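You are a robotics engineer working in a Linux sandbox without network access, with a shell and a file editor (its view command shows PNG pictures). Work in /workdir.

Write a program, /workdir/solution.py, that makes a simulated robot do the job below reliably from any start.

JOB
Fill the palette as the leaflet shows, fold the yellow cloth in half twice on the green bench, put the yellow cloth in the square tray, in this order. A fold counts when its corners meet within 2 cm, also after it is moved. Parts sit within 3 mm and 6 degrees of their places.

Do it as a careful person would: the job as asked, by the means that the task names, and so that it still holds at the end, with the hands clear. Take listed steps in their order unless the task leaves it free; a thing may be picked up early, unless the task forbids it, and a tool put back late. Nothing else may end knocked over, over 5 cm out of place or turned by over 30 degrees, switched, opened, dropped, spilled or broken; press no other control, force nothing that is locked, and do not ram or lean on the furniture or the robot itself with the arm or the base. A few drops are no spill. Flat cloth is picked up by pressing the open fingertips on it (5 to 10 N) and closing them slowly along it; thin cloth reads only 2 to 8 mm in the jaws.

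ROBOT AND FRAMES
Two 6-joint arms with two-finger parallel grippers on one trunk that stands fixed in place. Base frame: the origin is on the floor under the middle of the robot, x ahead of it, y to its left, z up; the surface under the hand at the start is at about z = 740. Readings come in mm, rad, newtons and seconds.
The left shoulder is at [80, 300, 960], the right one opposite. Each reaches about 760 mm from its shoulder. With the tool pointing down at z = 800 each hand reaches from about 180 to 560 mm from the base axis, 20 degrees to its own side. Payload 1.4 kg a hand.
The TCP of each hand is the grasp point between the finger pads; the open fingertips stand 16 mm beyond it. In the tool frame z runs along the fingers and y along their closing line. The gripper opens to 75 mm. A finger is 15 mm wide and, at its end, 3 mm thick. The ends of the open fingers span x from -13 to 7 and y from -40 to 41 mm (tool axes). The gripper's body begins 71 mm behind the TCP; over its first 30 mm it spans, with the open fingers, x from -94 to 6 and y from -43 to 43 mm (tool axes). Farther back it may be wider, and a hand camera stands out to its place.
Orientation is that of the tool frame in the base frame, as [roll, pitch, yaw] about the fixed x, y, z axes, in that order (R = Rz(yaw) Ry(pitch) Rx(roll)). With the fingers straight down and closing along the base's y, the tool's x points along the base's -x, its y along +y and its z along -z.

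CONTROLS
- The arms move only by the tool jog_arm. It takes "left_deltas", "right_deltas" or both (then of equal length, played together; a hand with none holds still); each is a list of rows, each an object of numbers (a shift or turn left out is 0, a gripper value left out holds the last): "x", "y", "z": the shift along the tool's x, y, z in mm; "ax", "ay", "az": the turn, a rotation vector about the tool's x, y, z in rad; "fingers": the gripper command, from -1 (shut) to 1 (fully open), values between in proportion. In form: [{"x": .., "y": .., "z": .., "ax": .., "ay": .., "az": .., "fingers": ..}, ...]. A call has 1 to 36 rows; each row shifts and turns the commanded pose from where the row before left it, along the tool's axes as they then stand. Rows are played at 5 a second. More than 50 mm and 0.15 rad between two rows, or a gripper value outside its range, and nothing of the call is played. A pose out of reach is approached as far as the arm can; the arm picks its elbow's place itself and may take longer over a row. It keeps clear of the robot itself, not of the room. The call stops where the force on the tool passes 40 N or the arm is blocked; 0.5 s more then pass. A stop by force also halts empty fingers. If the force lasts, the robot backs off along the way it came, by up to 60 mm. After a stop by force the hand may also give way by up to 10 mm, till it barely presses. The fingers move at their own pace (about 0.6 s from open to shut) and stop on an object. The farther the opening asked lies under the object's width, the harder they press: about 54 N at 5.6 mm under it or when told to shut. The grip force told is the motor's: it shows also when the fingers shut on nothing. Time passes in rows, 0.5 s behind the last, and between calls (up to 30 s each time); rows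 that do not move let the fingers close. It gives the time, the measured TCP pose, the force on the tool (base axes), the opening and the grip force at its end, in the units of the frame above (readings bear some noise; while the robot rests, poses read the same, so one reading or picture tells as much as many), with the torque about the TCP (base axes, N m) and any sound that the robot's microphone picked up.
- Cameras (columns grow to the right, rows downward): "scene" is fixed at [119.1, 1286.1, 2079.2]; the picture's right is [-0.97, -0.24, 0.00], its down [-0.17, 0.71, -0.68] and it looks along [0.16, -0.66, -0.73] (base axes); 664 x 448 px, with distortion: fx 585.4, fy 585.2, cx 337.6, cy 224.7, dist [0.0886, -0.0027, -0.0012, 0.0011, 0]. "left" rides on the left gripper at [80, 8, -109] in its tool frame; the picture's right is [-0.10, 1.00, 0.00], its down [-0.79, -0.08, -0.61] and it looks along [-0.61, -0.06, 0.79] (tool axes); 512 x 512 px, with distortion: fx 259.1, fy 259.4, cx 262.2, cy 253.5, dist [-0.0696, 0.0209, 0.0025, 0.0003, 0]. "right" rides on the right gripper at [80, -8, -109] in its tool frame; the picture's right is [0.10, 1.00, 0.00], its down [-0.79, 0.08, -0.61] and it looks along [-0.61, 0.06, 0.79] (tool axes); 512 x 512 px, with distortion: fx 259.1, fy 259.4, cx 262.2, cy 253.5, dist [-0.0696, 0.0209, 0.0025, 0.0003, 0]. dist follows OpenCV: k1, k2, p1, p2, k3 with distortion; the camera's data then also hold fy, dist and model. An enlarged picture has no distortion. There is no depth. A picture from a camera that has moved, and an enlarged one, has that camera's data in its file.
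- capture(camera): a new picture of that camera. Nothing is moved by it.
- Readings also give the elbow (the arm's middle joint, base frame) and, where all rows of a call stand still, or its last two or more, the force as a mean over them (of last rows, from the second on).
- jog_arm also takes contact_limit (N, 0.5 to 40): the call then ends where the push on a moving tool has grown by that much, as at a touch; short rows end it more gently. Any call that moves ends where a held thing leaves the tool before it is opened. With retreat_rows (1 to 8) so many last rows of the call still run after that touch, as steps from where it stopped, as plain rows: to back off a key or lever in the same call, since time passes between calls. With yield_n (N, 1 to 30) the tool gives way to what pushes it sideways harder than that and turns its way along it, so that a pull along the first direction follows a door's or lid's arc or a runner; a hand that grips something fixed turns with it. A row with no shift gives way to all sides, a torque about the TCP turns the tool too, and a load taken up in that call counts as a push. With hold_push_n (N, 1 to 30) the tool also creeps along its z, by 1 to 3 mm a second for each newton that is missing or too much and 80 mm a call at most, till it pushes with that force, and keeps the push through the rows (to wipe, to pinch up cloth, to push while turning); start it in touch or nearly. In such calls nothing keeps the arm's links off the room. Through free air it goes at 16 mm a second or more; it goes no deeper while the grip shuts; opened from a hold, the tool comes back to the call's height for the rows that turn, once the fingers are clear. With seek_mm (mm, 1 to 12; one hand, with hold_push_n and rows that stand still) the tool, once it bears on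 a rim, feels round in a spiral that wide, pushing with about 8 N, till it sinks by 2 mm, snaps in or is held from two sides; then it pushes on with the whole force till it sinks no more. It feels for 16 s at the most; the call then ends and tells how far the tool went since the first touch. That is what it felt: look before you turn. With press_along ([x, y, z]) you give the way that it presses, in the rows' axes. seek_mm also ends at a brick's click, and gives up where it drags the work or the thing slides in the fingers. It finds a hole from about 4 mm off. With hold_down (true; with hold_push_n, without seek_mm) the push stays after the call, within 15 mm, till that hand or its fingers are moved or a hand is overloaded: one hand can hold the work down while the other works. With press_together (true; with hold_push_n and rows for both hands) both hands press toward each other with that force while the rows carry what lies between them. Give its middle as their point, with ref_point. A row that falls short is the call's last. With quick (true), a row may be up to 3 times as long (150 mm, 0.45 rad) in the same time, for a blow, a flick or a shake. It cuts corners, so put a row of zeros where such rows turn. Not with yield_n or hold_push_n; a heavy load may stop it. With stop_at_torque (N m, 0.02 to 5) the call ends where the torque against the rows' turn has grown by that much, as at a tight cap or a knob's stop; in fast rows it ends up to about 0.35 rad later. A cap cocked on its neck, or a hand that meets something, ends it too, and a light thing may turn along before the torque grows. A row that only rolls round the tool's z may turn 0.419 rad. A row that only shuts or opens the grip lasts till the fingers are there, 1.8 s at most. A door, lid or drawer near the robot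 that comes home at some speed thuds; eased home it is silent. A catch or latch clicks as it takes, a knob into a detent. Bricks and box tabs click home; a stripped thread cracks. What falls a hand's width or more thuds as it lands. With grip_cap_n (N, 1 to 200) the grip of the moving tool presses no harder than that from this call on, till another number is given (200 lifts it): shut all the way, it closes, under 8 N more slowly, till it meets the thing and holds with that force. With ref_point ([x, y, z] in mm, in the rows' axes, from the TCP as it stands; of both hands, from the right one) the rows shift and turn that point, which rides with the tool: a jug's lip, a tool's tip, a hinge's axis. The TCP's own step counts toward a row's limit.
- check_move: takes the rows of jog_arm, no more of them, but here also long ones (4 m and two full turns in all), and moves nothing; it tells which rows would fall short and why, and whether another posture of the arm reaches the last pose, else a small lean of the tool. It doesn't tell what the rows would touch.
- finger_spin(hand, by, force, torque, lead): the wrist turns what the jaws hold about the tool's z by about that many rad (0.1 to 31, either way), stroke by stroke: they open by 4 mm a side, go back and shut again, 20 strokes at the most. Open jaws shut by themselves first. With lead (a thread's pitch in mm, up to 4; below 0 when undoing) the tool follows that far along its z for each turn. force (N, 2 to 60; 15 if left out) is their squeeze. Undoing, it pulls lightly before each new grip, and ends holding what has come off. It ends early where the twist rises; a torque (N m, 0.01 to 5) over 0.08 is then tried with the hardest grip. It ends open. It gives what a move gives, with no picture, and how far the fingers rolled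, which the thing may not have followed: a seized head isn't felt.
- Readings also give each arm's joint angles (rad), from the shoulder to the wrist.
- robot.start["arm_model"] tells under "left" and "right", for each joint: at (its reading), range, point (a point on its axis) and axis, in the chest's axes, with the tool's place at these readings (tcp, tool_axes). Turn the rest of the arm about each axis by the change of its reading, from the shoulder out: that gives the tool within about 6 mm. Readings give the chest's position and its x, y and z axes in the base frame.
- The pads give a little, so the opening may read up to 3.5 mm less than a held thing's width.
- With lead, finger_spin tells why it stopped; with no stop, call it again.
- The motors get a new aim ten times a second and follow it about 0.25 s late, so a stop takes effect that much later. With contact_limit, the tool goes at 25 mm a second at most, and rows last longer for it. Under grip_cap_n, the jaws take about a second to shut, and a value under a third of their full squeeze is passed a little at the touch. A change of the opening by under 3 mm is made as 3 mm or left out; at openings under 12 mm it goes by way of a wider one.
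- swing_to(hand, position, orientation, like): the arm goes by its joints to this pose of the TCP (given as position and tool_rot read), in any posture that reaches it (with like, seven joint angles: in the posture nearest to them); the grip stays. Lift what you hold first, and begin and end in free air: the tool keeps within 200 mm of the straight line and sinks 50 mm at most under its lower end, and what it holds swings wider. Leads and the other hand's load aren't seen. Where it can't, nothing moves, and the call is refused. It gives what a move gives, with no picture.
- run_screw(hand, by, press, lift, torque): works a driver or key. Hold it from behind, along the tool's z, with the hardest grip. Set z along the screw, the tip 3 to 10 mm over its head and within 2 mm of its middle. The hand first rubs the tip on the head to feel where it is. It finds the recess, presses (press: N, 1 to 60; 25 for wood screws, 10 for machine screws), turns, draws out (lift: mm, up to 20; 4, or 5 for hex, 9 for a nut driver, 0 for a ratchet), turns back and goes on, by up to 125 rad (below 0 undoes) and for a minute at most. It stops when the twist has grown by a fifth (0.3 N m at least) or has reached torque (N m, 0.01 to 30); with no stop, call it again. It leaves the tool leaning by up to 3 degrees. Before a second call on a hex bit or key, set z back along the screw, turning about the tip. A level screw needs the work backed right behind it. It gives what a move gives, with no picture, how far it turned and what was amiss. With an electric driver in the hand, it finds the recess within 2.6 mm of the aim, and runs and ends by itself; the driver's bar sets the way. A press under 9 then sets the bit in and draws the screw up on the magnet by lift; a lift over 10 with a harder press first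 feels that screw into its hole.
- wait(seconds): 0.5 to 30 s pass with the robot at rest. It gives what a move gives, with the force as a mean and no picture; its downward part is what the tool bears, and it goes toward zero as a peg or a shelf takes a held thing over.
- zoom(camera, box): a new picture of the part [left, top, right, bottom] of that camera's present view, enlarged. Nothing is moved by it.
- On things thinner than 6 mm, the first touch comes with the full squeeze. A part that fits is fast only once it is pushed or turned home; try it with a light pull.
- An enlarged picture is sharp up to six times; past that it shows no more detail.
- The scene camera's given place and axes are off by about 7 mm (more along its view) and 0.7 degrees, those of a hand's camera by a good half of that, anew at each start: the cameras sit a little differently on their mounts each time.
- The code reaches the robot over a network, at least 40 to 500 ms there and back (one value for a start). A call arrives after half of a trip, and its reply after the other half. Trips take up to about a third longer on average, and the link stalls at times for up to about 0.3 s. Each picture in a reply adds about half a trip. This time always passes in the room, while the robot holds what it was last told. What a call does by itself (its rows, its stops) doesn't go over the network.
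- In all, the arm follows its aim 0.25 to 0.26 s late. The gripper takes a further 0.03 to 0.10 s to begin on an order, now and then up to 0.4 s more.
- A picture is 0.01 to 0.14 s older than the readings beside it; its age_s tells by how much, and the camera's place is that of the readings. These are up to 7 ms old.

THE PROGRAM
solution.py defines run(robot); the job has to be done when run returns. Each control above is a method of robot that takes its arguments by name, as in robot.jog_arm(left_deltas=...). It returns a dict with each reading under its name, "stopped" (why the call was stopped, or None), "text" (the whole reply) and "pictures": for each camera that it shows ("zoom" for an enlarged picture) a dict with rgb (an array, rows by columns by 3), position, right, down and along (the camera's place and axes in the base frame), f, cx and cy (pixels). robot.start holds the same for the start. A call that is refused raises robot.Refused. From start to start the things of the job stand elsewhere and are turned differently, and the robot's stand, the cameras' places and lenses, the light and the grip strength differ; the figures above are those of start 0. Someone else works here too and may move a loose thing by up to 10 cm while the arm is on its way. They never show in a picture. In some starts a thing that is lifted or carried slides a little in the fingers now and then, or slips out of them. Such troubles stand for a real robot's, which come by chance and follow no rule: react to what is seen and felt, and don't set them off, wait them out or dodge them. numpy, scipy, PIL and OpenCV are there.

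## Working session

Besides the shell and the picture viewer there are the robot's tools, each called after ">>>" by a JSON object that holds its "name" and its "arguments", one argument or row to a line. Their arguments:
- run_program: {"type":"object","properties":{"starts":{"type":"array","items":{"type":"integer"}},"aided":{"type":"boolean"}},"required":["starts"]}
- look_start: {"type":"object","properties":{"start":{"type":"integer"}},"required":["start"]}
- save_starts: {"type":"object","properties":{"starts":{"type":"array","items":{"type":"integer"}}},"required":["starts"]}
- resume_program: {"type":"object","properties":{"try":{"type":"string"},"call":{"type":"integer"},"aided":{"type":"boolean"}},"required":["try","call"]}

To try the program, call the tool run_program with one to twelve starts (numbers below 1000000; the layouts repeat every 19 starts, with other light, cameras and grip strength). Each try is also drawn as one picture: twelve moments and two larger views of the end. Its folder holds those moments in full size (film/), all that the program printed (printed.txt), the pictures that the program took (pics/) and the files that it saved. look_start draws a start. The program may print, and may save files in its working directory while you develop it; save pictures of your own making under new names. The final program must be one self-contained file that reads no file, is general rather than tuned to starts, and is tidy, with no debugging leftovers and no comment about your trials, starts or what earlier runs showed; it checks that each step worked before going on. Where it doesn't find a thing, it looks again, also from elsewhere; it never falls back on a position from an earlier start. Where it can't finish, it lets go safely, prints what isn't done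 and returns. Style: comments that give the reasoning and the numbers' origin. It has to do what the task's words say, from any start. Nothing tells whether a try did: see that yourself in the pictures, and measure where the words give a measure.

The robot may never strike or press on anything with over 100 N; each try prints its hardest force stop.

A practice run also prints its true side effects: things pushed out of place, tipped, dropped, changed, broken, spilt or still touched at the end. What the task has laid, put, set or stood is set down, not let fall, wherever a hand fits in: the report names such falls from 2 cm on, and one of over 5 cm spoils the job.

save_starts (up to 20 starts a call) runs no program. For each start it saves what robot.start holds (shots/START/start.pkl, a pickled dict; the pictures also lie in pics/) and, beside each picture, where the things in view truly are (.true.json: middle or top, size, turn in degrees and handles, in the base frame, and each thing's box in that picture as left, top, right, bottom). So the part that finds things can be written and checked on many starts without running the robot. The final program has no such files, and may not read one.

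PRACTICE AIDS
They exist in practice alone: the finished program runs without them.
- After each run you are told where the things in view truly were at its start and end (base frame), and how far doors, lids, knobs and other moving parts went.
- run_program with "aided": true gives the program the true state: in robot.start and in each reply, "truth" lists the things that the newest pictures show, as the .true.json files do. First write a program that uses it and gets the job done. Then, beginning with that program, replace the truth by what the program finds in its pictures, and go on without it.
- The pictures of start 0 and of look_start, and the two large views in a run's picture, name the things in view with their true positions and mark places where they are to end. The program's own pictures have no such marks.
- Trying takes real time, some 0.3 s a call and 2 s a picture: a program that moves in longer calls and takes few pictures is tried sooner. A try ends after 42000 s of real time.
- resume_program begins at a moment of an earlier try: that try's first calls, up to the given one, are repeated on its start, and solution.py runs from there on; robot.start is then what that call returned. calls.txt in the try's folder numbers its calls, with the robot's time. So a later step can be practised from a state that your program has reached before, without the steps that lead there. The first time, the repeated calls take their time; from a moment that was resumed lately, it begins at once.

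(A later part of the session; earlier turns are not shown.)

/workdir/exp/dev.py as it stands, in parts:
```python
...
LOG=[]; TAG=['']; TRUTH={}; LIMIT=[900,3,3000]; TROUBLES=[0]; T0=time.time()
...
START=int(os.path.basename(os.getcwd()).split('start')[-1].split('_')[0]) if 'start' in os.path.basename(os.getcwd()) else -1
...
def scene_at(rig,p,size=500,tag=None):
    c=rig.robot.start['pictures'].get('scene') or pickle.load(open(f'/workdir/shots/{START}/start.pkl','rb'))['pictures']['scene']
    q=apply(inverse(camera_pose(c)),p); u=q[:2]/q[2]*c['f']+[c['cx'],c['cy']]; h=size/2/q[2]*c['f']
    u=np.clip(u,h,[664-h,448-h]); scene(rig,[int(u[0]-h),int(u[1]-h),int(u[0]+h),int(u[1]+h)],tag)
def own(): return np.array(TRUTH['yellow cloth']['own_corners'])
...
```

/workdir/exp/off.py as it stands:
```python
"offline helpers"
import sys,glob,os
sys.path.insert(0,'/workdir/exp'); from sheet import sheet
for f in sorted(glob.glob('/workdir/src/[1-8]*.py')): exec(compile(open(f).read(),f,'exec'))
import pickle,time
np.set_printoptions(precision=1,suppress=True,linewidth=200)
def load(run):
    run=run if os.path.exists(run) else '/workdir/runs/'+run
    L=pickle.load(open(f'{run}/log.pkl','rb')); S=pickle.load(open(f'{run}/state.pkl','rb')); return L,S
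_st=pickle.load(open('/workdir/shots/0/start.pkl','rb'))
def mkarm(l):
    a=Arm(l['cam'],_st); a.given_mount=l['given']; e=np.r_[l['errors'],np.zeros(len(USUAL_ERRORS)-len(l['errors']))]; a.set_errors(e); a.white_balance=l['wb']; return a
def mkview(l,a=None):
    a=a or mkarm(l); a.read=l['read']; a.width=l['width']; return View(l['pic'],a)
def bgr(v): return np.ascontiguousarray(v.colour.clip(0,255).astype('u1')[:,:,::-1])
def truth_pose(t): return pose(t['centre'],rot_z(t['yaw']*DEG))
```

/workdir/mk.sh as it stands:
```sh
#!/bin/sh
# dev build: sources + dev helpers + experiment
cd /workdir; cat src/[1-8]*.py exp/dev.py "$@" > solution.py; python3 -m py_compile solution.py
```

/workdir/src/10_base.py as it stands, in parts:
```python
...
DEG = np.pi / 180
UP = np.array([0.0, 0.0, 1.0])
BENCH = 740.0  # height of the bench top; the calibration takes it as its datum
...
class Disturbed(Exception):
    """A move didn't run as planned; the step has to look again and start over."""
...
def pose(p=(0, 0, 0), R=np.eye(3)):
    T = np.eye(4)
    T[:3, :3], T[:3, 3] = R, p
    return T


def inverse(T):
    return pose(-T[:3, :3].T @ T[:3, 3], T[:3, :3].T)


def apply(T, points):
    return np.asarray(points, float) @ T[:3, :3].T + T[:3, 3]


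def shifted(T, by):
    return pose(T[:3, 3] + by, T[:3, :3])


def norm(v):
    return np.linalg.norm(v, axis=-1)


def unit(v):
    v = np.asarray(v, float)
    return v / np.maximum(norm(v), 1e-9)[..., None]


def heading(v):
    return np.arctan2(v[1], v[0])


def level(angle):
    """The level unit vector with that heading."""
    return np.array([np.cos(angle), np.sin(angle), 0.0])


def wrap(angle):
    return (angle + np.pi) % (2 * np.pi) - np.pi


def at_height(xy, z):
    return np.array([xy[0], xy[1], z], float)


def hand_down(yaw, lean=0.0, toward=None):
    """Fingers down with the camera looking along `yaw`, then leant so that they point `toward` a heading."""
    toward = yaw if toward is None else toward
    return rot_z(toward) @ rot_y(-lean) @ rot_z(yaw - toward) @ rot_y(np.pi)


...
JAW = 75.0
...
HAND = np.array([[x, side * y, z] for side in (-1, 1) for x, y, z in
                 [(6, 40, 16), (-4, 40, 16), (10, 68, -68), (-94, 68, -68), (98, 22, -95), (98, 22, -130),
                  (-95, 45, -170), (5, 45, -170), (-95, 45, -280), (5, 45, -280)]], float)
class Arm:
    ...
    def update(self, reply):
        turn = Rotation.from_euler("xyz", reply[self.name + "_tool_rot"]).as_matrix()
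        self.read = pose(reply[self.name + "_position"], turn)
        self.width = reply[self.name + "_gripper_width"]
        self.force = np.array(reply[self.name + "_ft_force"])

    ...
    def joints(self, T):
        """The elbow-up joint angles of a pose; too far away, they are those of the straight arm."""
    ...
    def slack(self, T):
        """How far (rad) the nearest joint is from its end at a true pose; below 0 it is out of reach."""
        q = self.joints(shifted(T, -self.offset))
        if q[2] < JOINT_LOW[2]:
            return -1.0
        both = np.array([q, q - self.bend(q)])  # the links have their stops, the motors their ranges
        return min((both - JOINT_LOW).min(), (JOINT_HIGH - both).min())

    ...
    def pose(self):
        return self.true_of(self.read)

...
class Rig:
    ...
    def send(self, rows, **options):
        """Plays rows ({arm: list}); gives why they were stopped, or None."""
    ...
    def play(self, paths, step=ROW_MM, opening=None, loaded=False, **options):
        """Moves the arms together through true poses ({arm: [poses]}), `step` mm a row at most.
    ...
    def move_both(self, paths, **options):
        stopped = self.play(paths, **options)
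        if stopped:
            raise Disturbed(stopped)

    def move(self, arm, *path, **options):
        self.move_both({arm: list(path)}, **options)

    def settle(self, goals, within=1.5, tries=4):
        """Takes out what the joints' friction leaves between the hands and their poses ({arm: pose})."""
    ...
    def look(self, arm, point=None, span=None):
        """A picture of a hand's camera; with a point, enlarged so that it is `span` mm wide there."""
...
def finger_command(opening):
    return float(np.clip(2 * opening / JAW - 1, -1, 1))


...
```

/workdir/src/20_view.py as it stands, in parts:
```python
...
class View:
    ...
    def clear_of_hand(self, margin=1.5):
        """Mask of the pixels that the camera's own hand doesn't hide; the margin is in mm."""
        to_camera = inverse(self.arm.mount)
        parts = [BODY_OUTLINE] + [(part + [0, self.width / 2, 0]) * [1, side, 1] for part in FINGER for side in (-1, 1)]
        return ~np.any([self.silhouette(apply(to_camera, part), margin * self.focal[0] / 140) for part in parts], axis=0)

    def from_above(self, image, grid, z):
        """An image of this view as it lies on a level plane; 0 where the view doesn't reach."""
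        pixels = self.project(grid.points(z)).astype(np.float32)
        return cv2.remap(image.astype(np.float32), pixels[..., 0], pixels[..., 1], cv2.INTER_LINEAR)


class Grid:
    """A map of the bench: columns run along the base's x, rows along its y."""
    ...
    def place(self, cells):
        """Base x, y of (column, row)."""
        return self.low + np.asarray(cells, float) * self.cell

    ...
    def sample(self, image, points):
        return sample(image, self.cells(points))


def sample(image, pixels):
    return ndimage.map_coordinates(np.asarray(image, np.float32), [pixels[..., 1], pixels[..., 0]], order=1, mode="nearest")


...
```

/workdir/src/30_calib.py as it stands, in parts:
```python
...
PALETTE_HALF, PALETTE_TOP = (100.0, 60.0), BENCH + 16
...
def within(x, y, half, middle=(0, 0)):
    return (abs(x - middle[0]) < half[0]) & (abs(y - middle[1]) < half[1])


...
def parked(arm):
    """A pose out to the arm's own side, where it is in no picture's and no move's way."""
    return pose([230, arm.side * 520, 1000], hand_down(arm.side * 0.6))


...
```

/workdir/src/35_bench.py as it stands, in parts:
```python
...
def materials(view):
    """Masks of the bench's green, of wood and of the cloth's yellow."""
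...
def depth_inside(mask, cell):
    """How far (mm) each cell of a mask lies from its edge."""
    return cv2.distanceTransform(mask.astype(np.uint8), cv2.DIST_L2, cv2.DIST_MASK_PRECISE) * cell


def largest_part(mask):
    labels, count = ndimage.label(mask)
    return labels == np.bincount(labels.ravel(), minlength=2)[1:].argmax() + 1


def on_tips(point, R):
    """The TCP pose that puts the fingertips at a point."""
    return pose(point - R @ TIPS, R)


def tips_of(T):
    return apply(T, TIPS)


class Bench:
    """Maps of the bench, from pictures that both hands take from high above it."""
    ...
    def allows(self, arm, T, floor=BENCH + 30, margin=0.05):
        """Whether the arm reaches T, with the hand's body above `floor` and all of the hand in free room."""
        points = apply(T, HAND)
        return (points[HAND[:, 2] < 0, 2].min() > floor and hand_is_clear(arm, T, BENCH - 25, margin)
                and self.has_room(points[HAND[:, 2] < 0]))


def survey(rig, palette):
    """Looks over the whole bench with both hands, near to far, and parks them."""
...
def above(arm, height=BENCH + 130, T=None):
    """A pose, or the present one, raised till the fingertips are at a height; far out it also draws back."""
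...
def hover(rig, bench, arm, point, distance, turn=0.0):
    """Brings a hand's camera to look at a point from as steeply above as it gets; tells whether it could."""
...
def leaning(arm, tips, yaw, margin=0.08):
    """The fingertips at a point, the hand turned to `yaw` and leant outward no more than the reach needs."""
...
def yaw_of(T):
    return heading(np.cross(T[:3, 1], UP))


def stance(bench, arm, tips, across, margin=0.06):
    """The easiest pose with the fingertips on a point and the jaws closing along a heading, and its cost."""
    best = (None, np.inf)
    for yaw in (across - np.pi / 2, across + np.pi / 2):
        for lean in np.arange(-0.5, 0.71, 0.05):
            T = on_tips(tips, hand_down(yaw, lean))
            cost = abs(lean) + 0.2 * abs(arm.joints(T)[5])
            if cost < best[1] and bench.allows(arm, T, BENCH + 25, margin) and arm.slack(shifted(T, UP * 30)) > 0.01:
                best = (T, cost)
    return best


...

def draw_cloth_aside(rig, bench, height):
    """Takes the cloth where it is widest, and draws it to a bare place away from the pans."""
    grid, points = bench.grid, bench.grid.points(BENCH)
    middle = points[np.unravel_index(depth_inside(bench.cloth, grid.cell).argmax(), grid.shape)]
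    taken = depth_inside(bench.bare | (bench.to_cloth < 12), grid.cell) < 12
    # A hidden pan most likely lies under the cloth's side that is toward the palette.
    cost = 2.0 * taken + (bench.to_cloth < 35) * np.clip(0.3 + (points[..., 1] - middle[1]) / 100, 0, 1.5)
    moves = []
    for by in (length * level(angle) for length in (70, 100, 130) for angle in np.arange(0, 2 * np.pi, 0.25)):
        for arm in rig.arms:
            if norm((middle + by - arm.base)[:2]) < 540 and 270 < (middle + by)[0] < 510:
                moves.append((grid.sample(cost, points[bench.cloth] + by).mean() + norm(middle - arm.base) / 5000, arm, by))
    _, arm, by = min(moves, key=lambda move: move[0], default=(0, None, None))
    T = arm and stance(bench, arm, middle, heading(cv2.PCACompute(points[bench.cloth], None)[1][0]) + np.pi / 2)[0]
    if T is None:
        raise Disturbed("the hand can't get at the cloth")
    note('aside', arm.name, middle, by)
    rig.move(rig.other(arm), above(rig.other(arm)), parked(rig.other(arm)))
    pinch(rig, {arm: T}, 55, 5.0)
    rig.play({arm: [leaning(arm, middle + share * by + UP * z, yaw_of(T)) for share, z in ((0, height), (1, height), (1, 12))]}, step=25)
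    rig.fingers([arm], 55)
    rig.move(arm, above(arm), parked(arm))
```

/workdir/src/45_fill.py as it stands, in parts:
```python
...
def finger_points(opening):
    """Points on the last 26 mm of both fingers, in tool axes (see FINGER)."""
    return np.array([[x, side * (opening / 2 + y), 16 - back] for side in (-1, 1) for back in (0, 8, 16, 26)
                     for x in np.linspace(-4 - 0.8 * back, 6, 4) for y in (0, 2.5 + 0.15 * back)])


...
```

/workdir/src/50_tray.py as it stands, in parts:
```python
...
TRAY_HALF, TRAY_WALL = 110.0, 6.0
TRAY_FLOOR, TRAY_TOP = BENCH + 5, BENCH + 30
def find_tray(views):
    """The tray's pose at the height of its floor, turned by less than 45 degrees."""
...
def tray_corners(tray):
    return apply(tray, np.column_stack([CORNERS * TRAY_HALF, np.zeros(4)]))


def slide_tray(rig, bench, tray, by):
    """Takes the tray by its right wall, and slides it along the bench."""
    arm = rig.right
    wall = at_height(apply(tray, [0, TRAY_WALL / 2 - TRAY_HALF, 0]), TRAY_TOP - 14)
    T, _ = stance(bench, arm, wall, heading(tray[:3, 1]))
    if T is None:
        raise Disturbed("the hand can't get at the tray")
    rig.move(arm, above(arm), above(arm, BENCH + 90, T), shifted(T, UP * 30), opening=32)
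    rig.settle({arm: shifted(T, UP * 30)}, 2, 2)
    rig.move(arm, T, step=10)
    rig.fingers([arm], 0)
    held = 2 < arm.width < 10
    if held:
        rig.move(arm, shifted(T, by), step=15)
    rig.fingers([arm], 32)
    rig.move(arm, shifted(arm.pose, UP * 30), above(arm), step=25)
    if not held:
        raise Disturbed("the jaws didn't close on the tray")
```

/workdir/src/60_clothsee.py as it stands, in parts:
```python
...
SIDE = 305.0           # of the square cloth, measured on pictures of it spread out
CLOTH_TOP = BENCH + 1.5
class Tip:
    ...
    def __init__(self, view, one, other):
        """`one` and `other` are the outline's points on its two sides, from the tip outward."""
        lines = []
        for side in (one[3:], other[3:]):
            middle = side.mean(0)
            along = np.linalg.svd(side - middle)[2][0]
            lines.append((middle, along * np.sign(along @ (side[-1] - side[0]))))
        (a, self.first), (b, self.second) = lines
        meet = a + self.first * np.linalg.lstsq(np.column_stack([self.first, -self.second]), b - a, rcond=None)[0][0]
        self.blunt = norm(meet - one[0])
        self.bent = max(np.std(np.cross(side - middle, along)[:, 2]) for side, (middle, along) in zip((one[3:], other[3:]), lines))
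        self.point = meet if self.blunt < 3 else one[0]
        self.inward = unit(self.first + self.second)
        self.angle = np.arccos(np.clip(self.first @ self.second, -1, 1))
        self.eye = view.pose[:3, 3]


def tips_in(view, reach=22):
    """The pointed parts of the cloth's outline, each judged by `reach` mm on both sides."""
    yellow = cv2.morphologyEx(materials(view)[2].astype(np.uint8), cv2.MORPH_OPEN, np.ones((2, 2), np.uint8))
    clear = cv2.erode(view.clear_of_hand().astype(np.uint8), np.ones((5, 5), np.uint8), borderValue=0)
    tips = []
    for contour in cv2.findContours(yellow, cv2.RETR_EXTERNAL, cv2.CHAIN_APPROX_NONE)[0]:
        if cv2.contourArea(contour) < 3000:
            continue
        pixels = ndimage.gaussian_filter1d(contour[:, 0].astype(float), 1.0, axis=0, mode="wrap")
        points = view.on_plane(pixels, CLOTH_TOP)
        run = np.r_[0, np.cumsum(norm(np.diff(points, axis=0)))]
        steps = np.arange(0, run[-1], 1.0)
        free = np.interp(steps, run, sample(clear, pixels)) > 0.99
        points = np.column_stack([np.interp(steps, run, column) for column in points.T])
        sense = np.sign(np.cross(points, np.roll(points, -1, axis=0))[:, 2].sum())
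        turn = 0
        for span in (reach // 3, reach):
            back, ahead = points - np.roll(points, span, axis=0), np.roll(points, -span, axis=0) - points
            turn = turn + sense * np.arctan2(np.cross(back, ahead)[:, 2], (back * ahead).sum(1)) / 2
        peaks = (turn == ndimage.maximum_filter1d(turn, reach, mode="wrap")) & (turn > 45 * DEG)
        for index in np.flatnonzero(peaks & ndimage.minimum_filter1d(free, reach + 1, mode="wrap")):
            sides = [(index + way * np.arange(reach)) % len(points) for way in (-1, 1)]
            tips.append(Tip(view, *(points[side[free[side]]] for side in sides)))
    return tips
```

View /workdir/v/a.png

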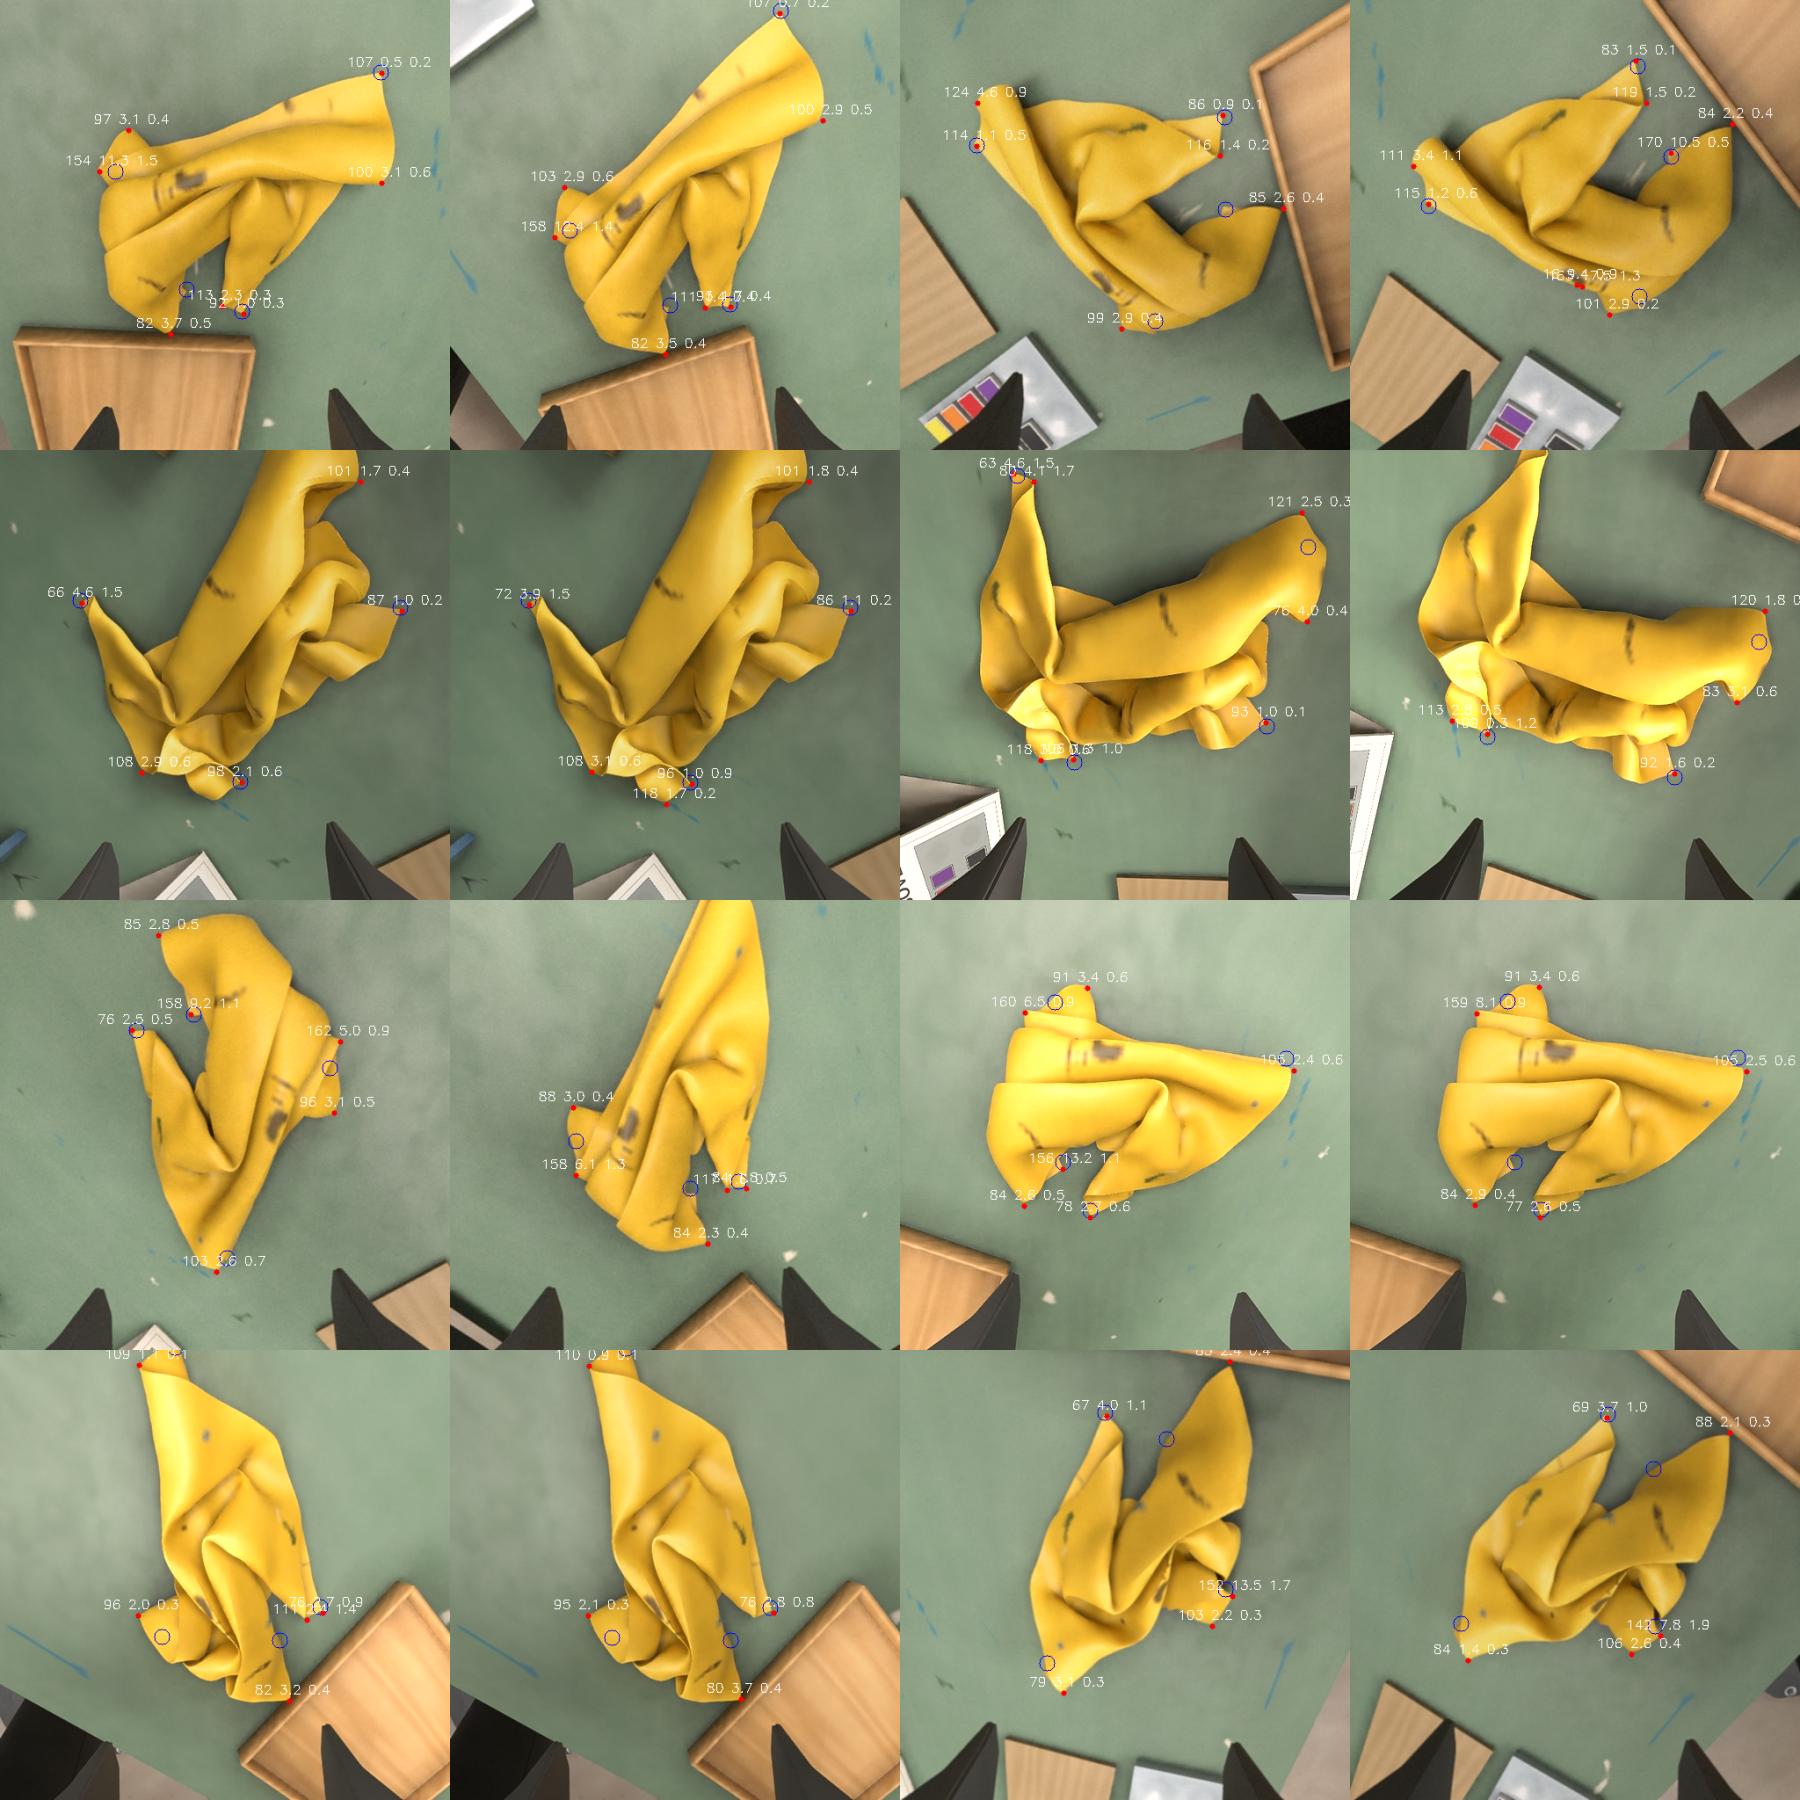

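```bash
cd /workdir; python3 - <<'E'
def sub(f,a,b):
    s=open(f).read(); assert s.count(a)==1,(f,a,s.count(a)); open(f,'w').write(s.replace(a,b))
f='src/60_clothsee.py'
sub(f,"cv2.contourArea(contour) < 3000","cv2.contourArea(contour) < 1000")
sub(f,"""        self.eye = view.pose[:3, 3]
""","""        self.view, self.ray = view, unit(self.point - view.pose[:3, 3])
        # A real corner that lies flat is square, straight to 0.25 mm and sharp to 1.5 mm; the end of a fold is rounder.
        self.doubt = (abs(self.angle - np.pi / 2) / (35 * DEG) + max(0, self.bent - 0.25) / 0.5 + max(0, self.blunt - 1.5) / 1.5)
""")
open(f,'a').write('''

class Corner:
    """Where the rays to some tips meet, and how doubtful it is that a real corner lies flat there."""

    def __init__(self, tips):
        across = [np.eye(3) - np.outer(tip.ray, tip.ray) for tip in tips]
        lowest = 0.003 * np.outer(UP, UP)  # a lone ray ends on the bench
        self.point = np.linalg.solve(sum(across) + lowest, sum(A @ tip.point for A, tip in zip(across, tips)) + lowest @ tips[0].point)
        self.miss = max(norm(A @ (self.point - tip.point)) for A, tip in zip(across, tips))
        self.height = self.point[2] - CLOTH_TOP
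        self.inward = unit(sum(tip.inward for tip in tips))
        lone = len({tip.view.arm for tip in tips}) == 1
        self.doubt = np.median([tip.doubt for tip in tips]) + max(0, self.height - 6) / 15 + 0.7 * lone
        self.point[2] = BENCH


class Cloth:
    """The cloth as pictures from several places show it."""

    grid = Grid((100, -600), (800, 600), 2.0)

    def __init__(self, views):
        grid = self.grid
        yellow, other = np.zeros((2,) + grid.shape)
        for view in views:
            mask = ndimage.binary_fill_holes(materials(view)[2])
            yellow += view.from_above(mask, grid, CLOTH_TOP)
            other += view.from_above(view.clear_of_hand(4) & ~mask, grid, CLOTH_TOP)
        self.mask = ndimage.binary_fill_holes(largest_part(ndimage.binary_opening(yellow > other + 0.4, iterations=2)))
        self.points = grid.points(BENCH)[self.mask]
        self.area = len(self.points) * grid.cell ** 2
        if self.area < 4000:
            raise Disturbed("the cloth is nowhere to be seen")
        self.middle = self.points.mean(0)
        self.whole = (yellow + other)[ndimage.binary_dilation(self.mask, iterations=2)].min() > 0.3
        to_cloth = depth_inside(~self.mask, grid.cell)
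        tips = sorted((tip for view in views for tip in tips_in(view) if grid.sample(to_cloth, tip.point[None])[0] < 25), key=lambda tip: tip.doubt)
        self.corners = []
        while tips:
            same = [tips.pop(0)]
            for tip in sorted(tips, key=lambda tip: norm(tip.point - same[0].point)):
                joined = Corner(same + [tip])
                if all(tip.view is not each.view for each in same) and tip.inward @ same[0].inward > 0.6 and joined.miss < 5 and -12 < joined.height < 50:
                    same.append(tip)
                    tips.remove(tip)
            if all(norm(Corner(same).point - corner.point) > 12 for corner in self.corners):
                self.corners.append(Corner(same))

    def frame(self):
        """The corners of the smallest rectangle round the cloth: near right, far right, far left, near left."""
        box = np.array([at_height(xy, BENCH) for xy in cv2.boxPoints(cv2.minAreaRect(self.points[:, :2].astype(np.float32)))])
        return np.array(sorted(box, key=lambda corner: heading(corner - box.mean(0))))

    def corner_near(self, point, within):
        return min((corner for corner in self.corners if norm(corner.point - point) < within), key=lambda corner: corner.doubt, default=None)


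def see_cloth(rig, middle):
    """Both hands look down on the cloth, on its near part and on its far part."""
    rig.move_both({arm: [above(arm)] for arm in rig.arms}, opening=JAW)
    for _ in range(3):
        views = []
        for x in np.clip(middle[0] + np.array([-105, 10]), [255, 300], [400, 470]):
            places = {arm: np.array([x, np.clip(middle[1], -130, 130) + arm.side * 150, 1000]) for arm in rig.arms}
            rig.move_both({arm: [leaning(arm, place, 0.0)] for arm, place in places.items()})
            views += [rig.look(arm, middle, 470) for arm in rig.arms]
        cloth = Cloth(views)
        if cloth.whole and norm(cloth.middle - middle) < 110:
            break
        middle = cloth.middle
    return cloth


def sight_corner(rig, arm, point, inward, within):
    """A corner's place as a hand's own camera sees it from close by, or None."""
    tips = [tip for tip in tips_in(rig.look(arm, point, 130), 18) if norm(tip.point - point) < within and tip.inward @ inward > 0.7]
    return min((at_height(tip.point, BENCH) for tip in tips), key=lambda seen: (seen - point) @ inward, default=None)
''')
f='src/35_bench.py'
s=open(f).read(); i=s.index('def stance('); j=s.index('def draw_cloth_aside')
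s=s[:i]+'''def stances(bench, arm, tips, across):
    """The poses with the fingertips on a point and the jaws closing along a heading, each with its cost."""
    for yaw in (across - np.pi / 2, across + np.pi / 2):
        for lean in np.arange(-0.49, 0.71, 0.07):
            T = on_tips(tips, hand_down(yaw, lean))
            if bench.allows(arm, T, BENCH + 25, 0.07) and arm.slack(shifted(T, UP * 35)) > 0.02:
                yield abs(lean) + 0.2 * abs(arm.joints(T)[5]), T


def stance(bench, arm, tips, across):
    return min(stances(bench, arm, tips, across), key=lambda each: each[0], default=(0, None))[1]


def pinch(rig, arm, T, opening, force, slide=(0, 0, 0)):
    """Presses the open fingertips on cloth from close above, and shuts them slowly along it as the hand slides."""
    rig.move(arm, shifted(T, UP * 10), step=20, opening=opening)
    rig.settle({arm: shifted(T, UP * 10)}, 1.5, 3)
    rig.play({arm: [shifted(T, -UP * 2)]}, step=6)
    step = dict(zip("xyz", map(float, T[:3, :3].T @ slide / 8)))
    rows = [{"fingers": finger_command(opening)}] * 4 + [dict(step, fingers=finger_command(w)) for w in np.linspace(opening, 0, 9)[1:]]
    rig.send({arm: rows + [{"fingers": -1.0}]}, hold_push_n=force, press_along=[float(v) for v in T[:3, :3].T @ -UP])
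    arm.opening, arm.aim = 0, arm.read


'''+s[j:]
open(f,'w').write(s)
sub(f,"+ np.pi / 2)[0]\n","+ np.pi / 2)\n")
sub(f,"    pinch(rig, {arm: T}, 55, 5.0)\n","    rig.move(arm, above(arm), above(arm, BENCH + 90, T), opening=55)\n    pinch(rig, arm, T, 55, 5.0)\n")
sub('src/50_tray.py',"T, _ = stance(","T = stance(")
E
cat > src/70_fold.py <<'E'


# ------------------------------------------------------------------ spreading and folding the cloth

PRESS = 7.0  # N, amid the 5 to 10 that flat cloth needs
PARTINGS = np.array([level(angle) for angle in np.pi / 2 + np.arange(-1.2, 1.21, 0.15)])


def extents(arm, T):
    """How far a hand and its arm's shoulder reach toward the other arm's side, for each of the PARTINGS."""
    along = arm.side * np.vstack([apply(T, HAND), arm.base]) @ PARTINGS.T
    along[-1] -= 70
    return -along.min(0)


class Folder:
    """Spreads the cloth between palette and tray, folds it twice and lays it in the tray."""

    def __init__(self, rig, palette):
        self.rig, self.palette = rig, palette
        self.bench = self.tray = self.tray_home = self.cloth = None
        self.place = None  # the middle of the spread cloth

    # ---- making room

    def make_room(self):
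        """Chooses where the cloth is to lie, and slides the tray out of the way."""
        for _ in range(3):
            bench = self.bench = survey(self.rig, self.palette)
            self.tray = find_tray(bench.views)
            self.tray_home = self.tray if self.tray_home is None else self.tray_home
            points = bench.grid.points(BENCH)
            x = max(bench.near + 15, 245) + SIDE / 2
            off_tray = np.abs(apply(inverse(self.tray), points)[..., :2]).max(2) > TRAY_HALF + 25
            things = bench.palette | bench.large | ndimage.binary_opening(bench.wood & off_tray & (bench.to_cloth > 12), iterations=4)
            things |= DEV_PANS(points)
            beside = points[things & (abs(points[..., 0] - x) < SIDE / 2 + 10) & (points[..., 1] > 0) & (points[..., 0] > bench.near + 15)]
            left, right = beside[:, 1].min(initial=400) - SIDE / 2 - 22, tray_corners(self.tray)[:, 1].max() + SIDE / 2 + 25
            self.place = np.array([x, min(left, np.clip(right, 0, 30)), BENCH])
            note('room', self.place, round(left), round(right), 'tray', self.tray[:3, 3])
            if self.place[1] >= right:
                return
            slide_tray(self.rig, bench, self.tray, np.array([0, self.place[1] - right - 20, 0]))
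        raise Disturbed("the tray doesn't make way")

    # ---- taking hold

    def stances_at(self, arm, tips, across):
        """The poses in which the fingers come down beside the palette and the tray."""
        for cost, T in stances(self.bench, arm, tips, across):
            fingers = apply(T, finger_points(45))
            on_palette = within(*apply(inverse(self.palette), fingers).T[:2], np.add(PALETTE_HALF, 3))
            on_wall = abs(np.abs(apply(inverse(self.tray), fingers)[:, :2]).max(1) - TRAY_HALF + 3) < 8
            if not (on_palette | on_wall).any():
                yield cost, T

    def apart(self, lefts, rights):
        """Of stances for the two hands, the cheapest pair that leaves 15 mm between them: (cost, {arm: pose})."""
        if not lefts or not rights:
            return np.inf, None
        reach = [np.array([extents(arm, T) for _, T in each]) for arm, each in zip(self.rig.arms, (lefts, rights))]
        cost = np.add.outer([c for c, _ in lefts], [c for c, _ in rights])
        cost[(reach[0][:, None] + reach[1][None]).min(2) > -15] = np.inf
        i, j = np.unravel_index(cost.argmin(), cost.shape)
        return cost[i, j], dict(zip(self.rig.arms, (lefts[i][1], rights[j][1])))

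    def take(self, grips, corners, opening):
        """Pinches the cloth at poses ({arm: pose}) beside corners ({arm: Corner}), after a close look at each.

        The finger on the cloth's inner side stays where it comes down, and the other sweeps the
        end of the cloth up against it. So the cloth isn't dragged, and the length in the jaws is known.
        """
        rig = self.rig
        wide = {arm: above(arm, BENCH + 110, shifted(T, [-20, arm.side * 50, 0])) for arm, T in grips.items()}
        rig.move_both({arm: [above(arm), wide[arm], above(arm, BENCH + 70, T)] for arm, T in grips.items()}, opening=opening)
        for arm, T in grips.items():
            corner = corners[arm]
            rig.move(arm, above(arm, BENCH + 35 + max(0, corner.height), T))
            seen = sight_corner(rig, arm, corner.point, corner.inward, 22) if corner.height < 10 else None
            note('  sight', arm.name, corner.point, None if seen is None else seen - corner.point, 'true', min(own() - corner.point, key=norm))
            T = T if seen is None or arm.slack(shifted(T, seen - corner.point + UP * 10)) < 0.01 else shifted(T, seen - corner.point)
            sweep = T[:3, 1] @ corner.inward
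            pinch(rig, arm, T, opening, PRESS, T[:3, 1] * np.sign(sweep) * (abs(sweep) > 0.6) * opening / 2)
            note('  pinched', arm.name, arm.width, tips_of(arm.pose) - tips_of(T))
        rig.move_both({arm: [above(arm, BENCH + 30, arm.pose)] for arm in grips}, step=15)
        note('  held', [(arm.width, min(apply(inverse(arm.pose), own()), key=norm)) for arm in grips])
        if min(arm.width for arm in grips) < 0.6:
            raise Disturbed("the jaws didn't catch the cloth")

    def let_go(self, arms):
        self.rig.fingers(arms, 30, 2)
        self.rig.move_both({arm: [above(arm, tips_of(arm.pose)[2] + 50, arm.pose)] for arm in arms}, step=25)

    # ---- spreading

    def best_pair(self, cloth):
        """The two tips that most likely are neighbouring corners: their stances, and the tips; or None."""
        ways = {}
        for corner in sorted(cloth.corners, key=lambda corner: corner.doubt)[:7]:
            for arm in self.rig.arms:
                ways[arm, corner] = [(cost + 0.7 * abs(turn), T) for turn in (0, 0.5, -0.5, 1.0, -1.0, 1.57)
                                     for cost, T in self.stances_at(arm, corner.point + corner.inward * 21, heading(corner.inward) + turn)]
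        best = (np.inf, None)
        for left, right in ((a, b) for arm, a in ways for other, b in ways if arm.side > other.side and a is not b):
            cost, grips = self.apart(ways[self.rig.left, left], ways[self.rig.right, right])
            line = right.point - left.point
            # Neighbours are at most a side apart, and have most of the cloth on one side of their line.
            share = np.mean((cloth.points - left.point) @ np.cross(UP, line) > 0)
            far_out = sum(norm(corner.point - cloth.middle) for corner in (left, right))
            cost = 0.6 * cost + left.doubt + right.doubt + 5 * min(share, 1 - share) + 4 * (norm(line) > SIDE + 20) - far_out / 100
            if norm(line) > 110 and cost < best[0]:
                best = (cost, (grips, dict(zip(self.rig.arms, (left, right)))))
        return best[1]

    def held_at(self, x, half, z, lean):
        """Both hands' poses with the cloth's edge between them, their fingers pointing toward each other."""
        poses = {}
        for arm in self.rig.arms:
            tips = np.array([x, self.place[1] + arm.side * half, z])
            options = (on_tips(tips, hand_down(-arm.side * yaw, more)) for more in np.arange(lean, 1.4, 0.05) for yaw in (0.8, 0.5))
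            poses[arm] = next((T for T in options if arm.slack(T) > 0.06), None)
        if any(T is None for T in poses.values()):
            raise Disturbed("the cloth's place is out of reach")
        return poses

    def carry(self, *stations, step=25):
        stations = [self.held_at(*station) for station in stations]
        self.rig.move_both({arm: [poses[arm] for poses in stations] for arm in self.rig.arms}, step=step, loaded=True)
        return norm(tips_of(self.rig.left.pose) - tips_of(self.rig.right.pose)) / 2

    def spread(self, grips, corners):
        """Hangs the cloth up by two tips, draws it taut between them and lays it down away from the robot."""
        self.take(grips, corners, 38)
        ends = [tips_of(arm.pose) for arm in self.rig.arms]
        half = np.clip(norm(ends[0] - ends[1]) / 2, 100, 120)
        near = self.place[0] - SIDE / 2
        start, end, top = max(225, near - 35), near + SIDE - 27, BENCH + SIDE + 5
        self.carry((np.clip(np.mean(ends, axis=0)[0], 290, 420), half, BENCH + 170, 0.45), (start, half, top, 0.45), step=32)
        # The joints give about 1.5 mm a newton, so a hand that stays 8 mm behind pulls with some 5 N.
        reached = half
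        while half - reached < 8 and half < 165:
            half += 12
            reached = self.carry((start, half, top, 0.45))
            note('   stretch', half, round(reached, 1))
        half = min(reached, 140)
        report('  hang')
        self.carry((start + 10, half + 2, top - 25, 0.45), (start + 140, half + 2, top - 150, 0.4),
                   (end - 35, half + 1, BENCH + 50, 0.3), (end, half - 1, BENCH + 14, 0.2))
        self.let_go(self.rig.arms)

    def flat_corners(self):
        """The four corners in the order of Cloth.frame, if the cloth lies spread in its place; else None."""
        cloth, frame = self.cloth, self.cloth.frame()
        corners = [cloth.corner_near(point, 30) for point in frame]
        if cloth.area < 0.88 * SIDE ** 2 or None in corners or max(corner.doubt for corner in corners) > 1.6:
            return None
        points = np.array([corner.point for corner in corners])
        sides = norm(points - np.roll(points, 1, axis=0))
        square = sides.min() > SIDE - 25 and abs(norm(points[0] - points[2]) - norm(points[1] - points[3])) < 25
        return corners if square and abs(heading(frame[1] - frame[0])) < 0.3 and norm(cloth.middle - self.place) < 50 else None

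    # ---- folding

    def fold(self, pairs, into, along, opening, slant, twist, rise):
        """Carries corners over onto others ({arm: (corner, target)}).

        The inner finger holds the cloth `into` mm from the carried edge and `along` mm from the side.
        """
        rig, options, plans = self.rig, [], {}
        for arm, (corner, target) in pairs.items():
            way = unit(target.point - corner.point)
            side = np.cross(UP, way) * np.sign(np.cross(UP, way) @ corner.inward)
            across = way * np.cos(slant) + side * np.sin(slant)
            turn = twist * wrap(heading(way) - heading(across))
            end = target.point - way * into + side * along
            options.append([(cost, T) for cost, T in self.stances_at(arm, corner.point + way * into + side * along - across * opening / 2, heading(across))
                            if self.bench.allows(arm, on_tips(end + UP * 10, hand_down(yaw_of(T) + turn)), BENCH, -2) and abs(wrap(yaw_of(T) + turn - heading(end - arm.base))) < 1.85])
            plans[arm] = (way, turn, end)
        grips = self.apart(*options)[1] if len(options) == 2 else options[0] and {arm: min(options[0], key=lambda each: each[0])[1]}
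        if not grips:
            raise Disturbed("the hands can't get at the cloth's corners")
        self.take(grips, {arm: corner for arm, (corner, _) in pairs.items()}, opening)
        paths = {}
        for arm, (way, turn, end) in plans.items():
            start, length = at_height(tips_of(arm.pose), BENCH + 10), norm(end - tips_of(arm.pose))
            shares = np.linspace(0.2, 0.85, 7)
            paths[arm] = [leaning(arm, start + (end + UP * 10 - start) * (1 - np.cos(np.pi * u)) / 2 + UP * rise * length * np.sin(np.pi * u), yaw_of(grips[arm]) + turn * u / 0.85)
                          for u in shares]
        rig.move_both(paths, step=22)
        goals = {}
        for arm, (way, turn, end) in plans.items():
            target = pairs[arm][1]
            seen = sight_corner(rig, arm, target.point, target.inward, 25)
            note('  target', arm.name, None if seen is None else seen - target.point, 'true', min(own() - target.point, key=lambda d: norm(d) + 5 * abs(d[2])))
            goals[arm] = leaning(arm, end + (0 if seen is None else seen - target.point) + UP * 12, yaw_of(grips[arm]) + turn)
        rig.move_both({arm: [T] for arm, T in goals.items()}, step=12)
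        rig.settle(goals, 2, 2)
        report('  over'); note('   tips', [tips_of(arm.pose) for arm in goals]); [rig.look(arm, tips_of(arm.pose), 130) for arm in goals]
        # The finger behind the corner stays; the other gives way, and the corner unrolls after it.
        out = {arm: T[:3, 1] * np.sign(T[:3, 1] @ plans[arm][0]) for arm, T in goals.items()}
        for opening in (14, 30):
            rig.move_both({arm: [shifted(T, out[arm] * opening / 2 + UP * opening / 8)] for arm, T in goals.items()}, opening=opening)
        report('  opened'); [rig.look(arm, tips_of(arm.pose), 130) for arm in goals]
        rig.move_both({arm: [above(arm, BENCH + 60, shifted(T, out[arm] * 20))] for arm, T in goals.items()}, step=15)
        [rig.look(arm, pairs[arm][1].point, 130) for arm in goals]

    def put_in_tray(self, corner, depth, opening):
        """Takes all four corners in one pinch, so that they stay together, and lays the cloth along the tray's diagonal."""
        rig, arm = self.rig, self.rig.right
        options = list(self.stances_at(arm, corner.point + corner.inward * (depth - opening / 2), heading(corner.inward)))
        ways = []
        for cost, T in options:
            for out in (unit(each - self.tray[:3, 3]) for each in tray_corners(self.tray)):
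                turn = wrap(heading(out) - heading(-corner.inward))
                end = on_tips(self.tray[:3, 3] + out * (SIDE / np.sqrt(8) - depth) + UP * 14, hand_down(yaw_of(T) + turn))
                if self.bench.allows(arm, end, BENCH, 0.1):
                    ways.append((cost + 0.4 * abs(turn), T, out, end))
        if not ways:
            raise Disturbed("the hand can't bring the cloth to the tray")
        _, T, out, end = min(ways, key=lambda way: way[0])
        rig.move(rig.left, above(rig.left), parked(rig.left))
        self.take({arm: T}, {arm: corner}, opening)
        length = SIDE / np.sqrt(2) - depth
        start, tips = tips_of(arm.pose), tips_of(end)
        path = [leaning(arm, start + corner.inward * 50 + UP * 110, yaw_of(T)), leaning(arm, at_height(start + corner.inward * 90, TRAY_TOP + length + 25), yaw_of(T))]
        path += [leaning(arm, tips - out * back + UP * up, yaw_of(end)) for back, up in
                 ((length - 25, length + 35), (length - 25, length - 15), (length - 100, length - 85), (20, 25), (0, 0))]
        rig.move(arm, *path[:3], step=25)
        report('  hang'); scene_at(rig, tips_of(arm.pose) - UP * 100, 450)
        rig.move(arm, *path[3:], step=15)
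        report('  laid'); rig.look(arm, tips_of(arm.pose), 200)
        self.let_go([arm])
E
cat > exp/cl.py <<'E'
def report(tag):
    C=own(); t=TRUTH['yellow cloth']; D=sorted(norm(C[i]-C[j]) for i in range(4) for j in range(i))
    note(tag,C.astype(int).tolist(),'d',np.round(D).astype(int),t['lies_open'],t['top_z'])
    return D
def DEV_PANS(points):
    return np.any([norm(points[...,:2]-t['centre'][:2])<18 for k,t in TRUTH.items() if 'paint' in k],axis=0)
def see(F,mid):
    F.cloth=c=see_cloth(F.rig,mid); f=c.frame(); report('SEEN')
    note('  area %.2f'%(c.area/SIDE**2),c.whole,norm(f-np.roll(f,1,0)),'call',F.rig.robot.calls,'log',len(LOG),'t',F.rig.robot.time)
    for k in c.corners: note('    ',k.point[:2],'h %.0f doubt %.1f true %.0f'%(k.height,k.doubt,norm(own()[:,:2]-k.point[:2]).min()))
    return c
E
cat > exp/e11.py <<'E'
VAR={0:0,2:1,3:2,9:3,10:0,13:1,16:2,17:3,14:0,7:2}
def main(rig,pal):
    LIMIT[:]=[560,3,3300]; F=Folder(rig,pal); TAG[0]='room'; F.make_room(); L,R=rig.arms; v=VAR[START]
    mid=F.bench.grid.points(BENCH)[F.bench.cloth].mean(0)
    for k in range(4):
        TAG[0]=f'spread{k}'; see(F,mid); C=F.flat_corners(); mid=F.place
        if C: break
        try:
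            g,c=F.best_pair(F.cloth); note('PAIR',[x.point for x in c.values()],[round(yaw_of(T)/DEG) for T in g.values()]); F.spread(g,c)
        except Disturbed as e: note('TROUBLE',e); F.let_go(rig.arms)
    else:
        see(F,mid); C=F.flat_corners()
    print('rounds',k,bool(C))
    if not C: return
    TAG[0]='fold1'; q=np.pi/4
    F.fold({L:(C[2],C[3]),R:(C[1],C[0])},*[(20,20,26,q,2),(25,25,34,q,2),(25,16,24,0,0),(25,25,34,q,1)][v],0.32)
    c=see(F,F.place-[75,0,0]); print('fold1',np.round(report('FOLD1')[:2]))
    f=c.frame(); a,b=c.corner_near(f[3],35),c.corner_near(f[0],35); TAG[0]='fold2'; rig.move(R,parked(R))
    F.fold({L:(a,b)},*[(28,28,38,q,2),(34,35,32,0,0),(34,70,32,0,0),(34,50,32,0,0)][v],0.4)
    c=see(F,F.place-[75,75,0]); print('fold2',np.round(report('FOLD2')[-1]))
    TAG[0]='tray'; F.put_in_tray(c.corner_near(c.frame()[0],35),46,42)
    rig.move(R,above(R)); hover(rig,F.bench,R,F.tray[:3,3],330); rig.look(R,F.tray[:3,3],300); print('tray',np.round(report('TRAY')[-1]))
E
./mk.sh exp/cl.py exp/e11.py; python3 - <<'E'
exec(open('/workdir/exp/off.py').read())
exec(open('/workdir/exp/cl.py').read())
note=print; TRUTH={}
for s in (6,8,12,16):
    L,S=load(f'017_start{s}'); ids=[i for i,l in enumerate(L) if l['tag']=='cloth']; TRUTH.update(L[ids[-1]]['truth'])
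    A={}
    for i in ids: A.setdefault(L[i]['cam'],mkarm(L[i]))
    vs=[mkview(L[i],A[L[i]['cam']]) for i in ids]; t0=time.time(); c=Cloth(vs[6:])
    class R: left=A['left']; right=A['right']; arms=(left,right)
    F=Folder(R,S['pal2']); F.bench=Bench(vs[:6],S['pal2']); F.tray=find_tray(vs[:6]); F.place=np.array([400,0,740.])
    oc=np.array(TRUTH['yellow cloth']['own_corners'])
    print(s,c.area,c.whole,[(k.point[:2].round(),round(k.height),round(k.doubt,1),int(norm(oc[:,:2]-k.point[:2]).argmin()),round(norm(oc[:,:2]-k.point[:2]).min())) for k in c.corners])
    g,k=F.best_pair(c); print('  ',[x.point for x in k.values()],[round(yaw_of(T)/DEG) for T in g.values()],time.time()-t0)
for y in (-40,30):
  for near in (245,265):
    F.place=np.array([near+152,y,740.])
    for st in ((420,100,910,.45),(225,100,1050,.45),(225,165,1050,.45),(near+278,125,754,.2)):
        P=F.held_at(*st); print(st,[round(np.arccos(-T[2,2]),2) for T in P.values()],round((extents(R.left,P[R.left])+extents(R.right,P[R.right])).min()),end=' | ')
    print()
E
```

```text
6 24412.0 True [(array([445.,  -8.]), 4, np.float64(0.2), 2, 1), (array([530., 173.]), 0, np.float64(0.8), 3, 1), (array([423.,   3.]), 9, np.float64(1.1), 2, 23), (array([372., -24.]), 11, np.float64(1.9), 1, 43), (array([347., 135.]), 11, np.float64(1.8), 0, 30), (array([546., 107.]), 14, np.float64(3.1), 3, 69), (array([546., 148.]), 13, np.float64(5.1), 3, 30), (array([386., 137.]), 0, np.float64(9.4), 0, 58), (array([391.,  13.]), 0, np.float64(9.4), 1, 2), (array([325., 109.]), 12, np.float64(12.4), 0, 11)]
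   [array([529.8, 173.4, 740. ]), array([445. ,  -7.5, 740. ])] [-23, 50] 3.3825161457061768
8 32380.0 True [(array([337., -24.]), 1, np.float64(0.8), 0, 4), (array([320., -98.]), -1, np.float64(1.4), 1, 45), (array([551.,  11.]), -3, np.float64(2.0), 3, 39), (array([ 335., -161.]), 3, np.float64(2.1), 1, 20), (array([518.,  11.]), -5, np.float64(1.7), 3, 6), (array([591., -61.]), 1, np.float64(3.0), 3, 104), (array([ 529., -194.]), -12, np.float64(5.3), 2, 6), (array([ 512., -189.]), 0, np.float64(5.6), 2, 12)]
   [array([337.5, -24.2, 740. ]), array([ 335.3, -161.3,  740. ])] [-93, -16] 3.518649101257324
12 24148.0 True [(array([ 434., -147.]), 14, np.float64(2.1), 2, 1), (array([ 377., -162.]), 29, np.float64(3.0), 1, 44), (array([353.,  -7.]), -2, np.float64(1.9), 0, 25), (array([500.,  33.]), 48, np.float64(4.6), 3, 11), (array([ 421., -146.]), 0, np.float64(2.5), 2, 13), (array([324., -39.]), 24, np.float64(7.8), 0, 19), (array([ 395., -124.]), 1, np.float64(10.1), 1, 3)]
   [array([353.4,  -6.8, 740. ]), array([ 433.9, -147.3,  740. ])] [56, 6] 3.061671018600464
16 22944.0 True [(array([489., 112.]), 35, np.float64(2.5), 3, 28), (array([363.,  36.]), 10, np.float64(1.1), 0, 28), (array([ 387., -121.]), 20, np.float64(2.4), 1, 52), (array([462., -91.]), 14, np.float64(3.5), 2, 3), (array([449., -90.]), 0, np.float64(4.1), 2, 16), (array([351.,   8.]), 13, np.float64(11.9), 0, 7)]
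   [array([489.5, 112. , 740. ]), array([362.8,  35.6, 740. ])] [65, 48] 3.0182745456695557
(420, 100, 910, 0.45) [np.float64(0.45), np.float64(0.45)] -35 | (225, 100, 1050, 0.45) [np.float64(0.45), np.float64(0.45)] -35 | (225, 165, 1050, 0.45) [np.float64(0.45), np.float64(0.45)] -165 | (523, 125, 754, 0.2) [np.float64(0.2), np.float64(0.2)] -46 | 
(420, 100, 910, 0.45) [np.float64(0.45), np.float64(0.45)] -35 | (225, 100, 1050, 0.45) [np.float64(0.45), np.float64(0.45)] -35 | (225, 165, 1050, 0.45) [np.float64(0.45), np.float64(0.45)] -165 | (543, 125, 754, 0.2) [np.float64(0.2), np.float64(0.2)] -46 | 
(420, 100, 910, 0.45) [np.float64(0.45), np.float64(0.45)] -35 | (225, 100, 1050, 0.45) [np.float64(0.45), np.float64(0.45)] -35 | (225, 165, 1050, 0.45) [np.float64(0.45), np.float64(0.45)] -165 | (523, 125, 754, 0.2) [np.float64(0.2), np.float64(0.2)] -46 | 
(420, 100, 910, 0.45) [np.float64(0.45), np.float64(0.45)] -35 | (225, 100, 1050, 0.45) [np.float64(0.45), np.float64(0.45)] -35 | (225, 165, 1050, 0.45) [np.float64(0.45), np.float64(0.45)] -165 | (543, 125, 754, 0.2) [np.float64(0.2), np.float64(0.2)] -46 | 
```

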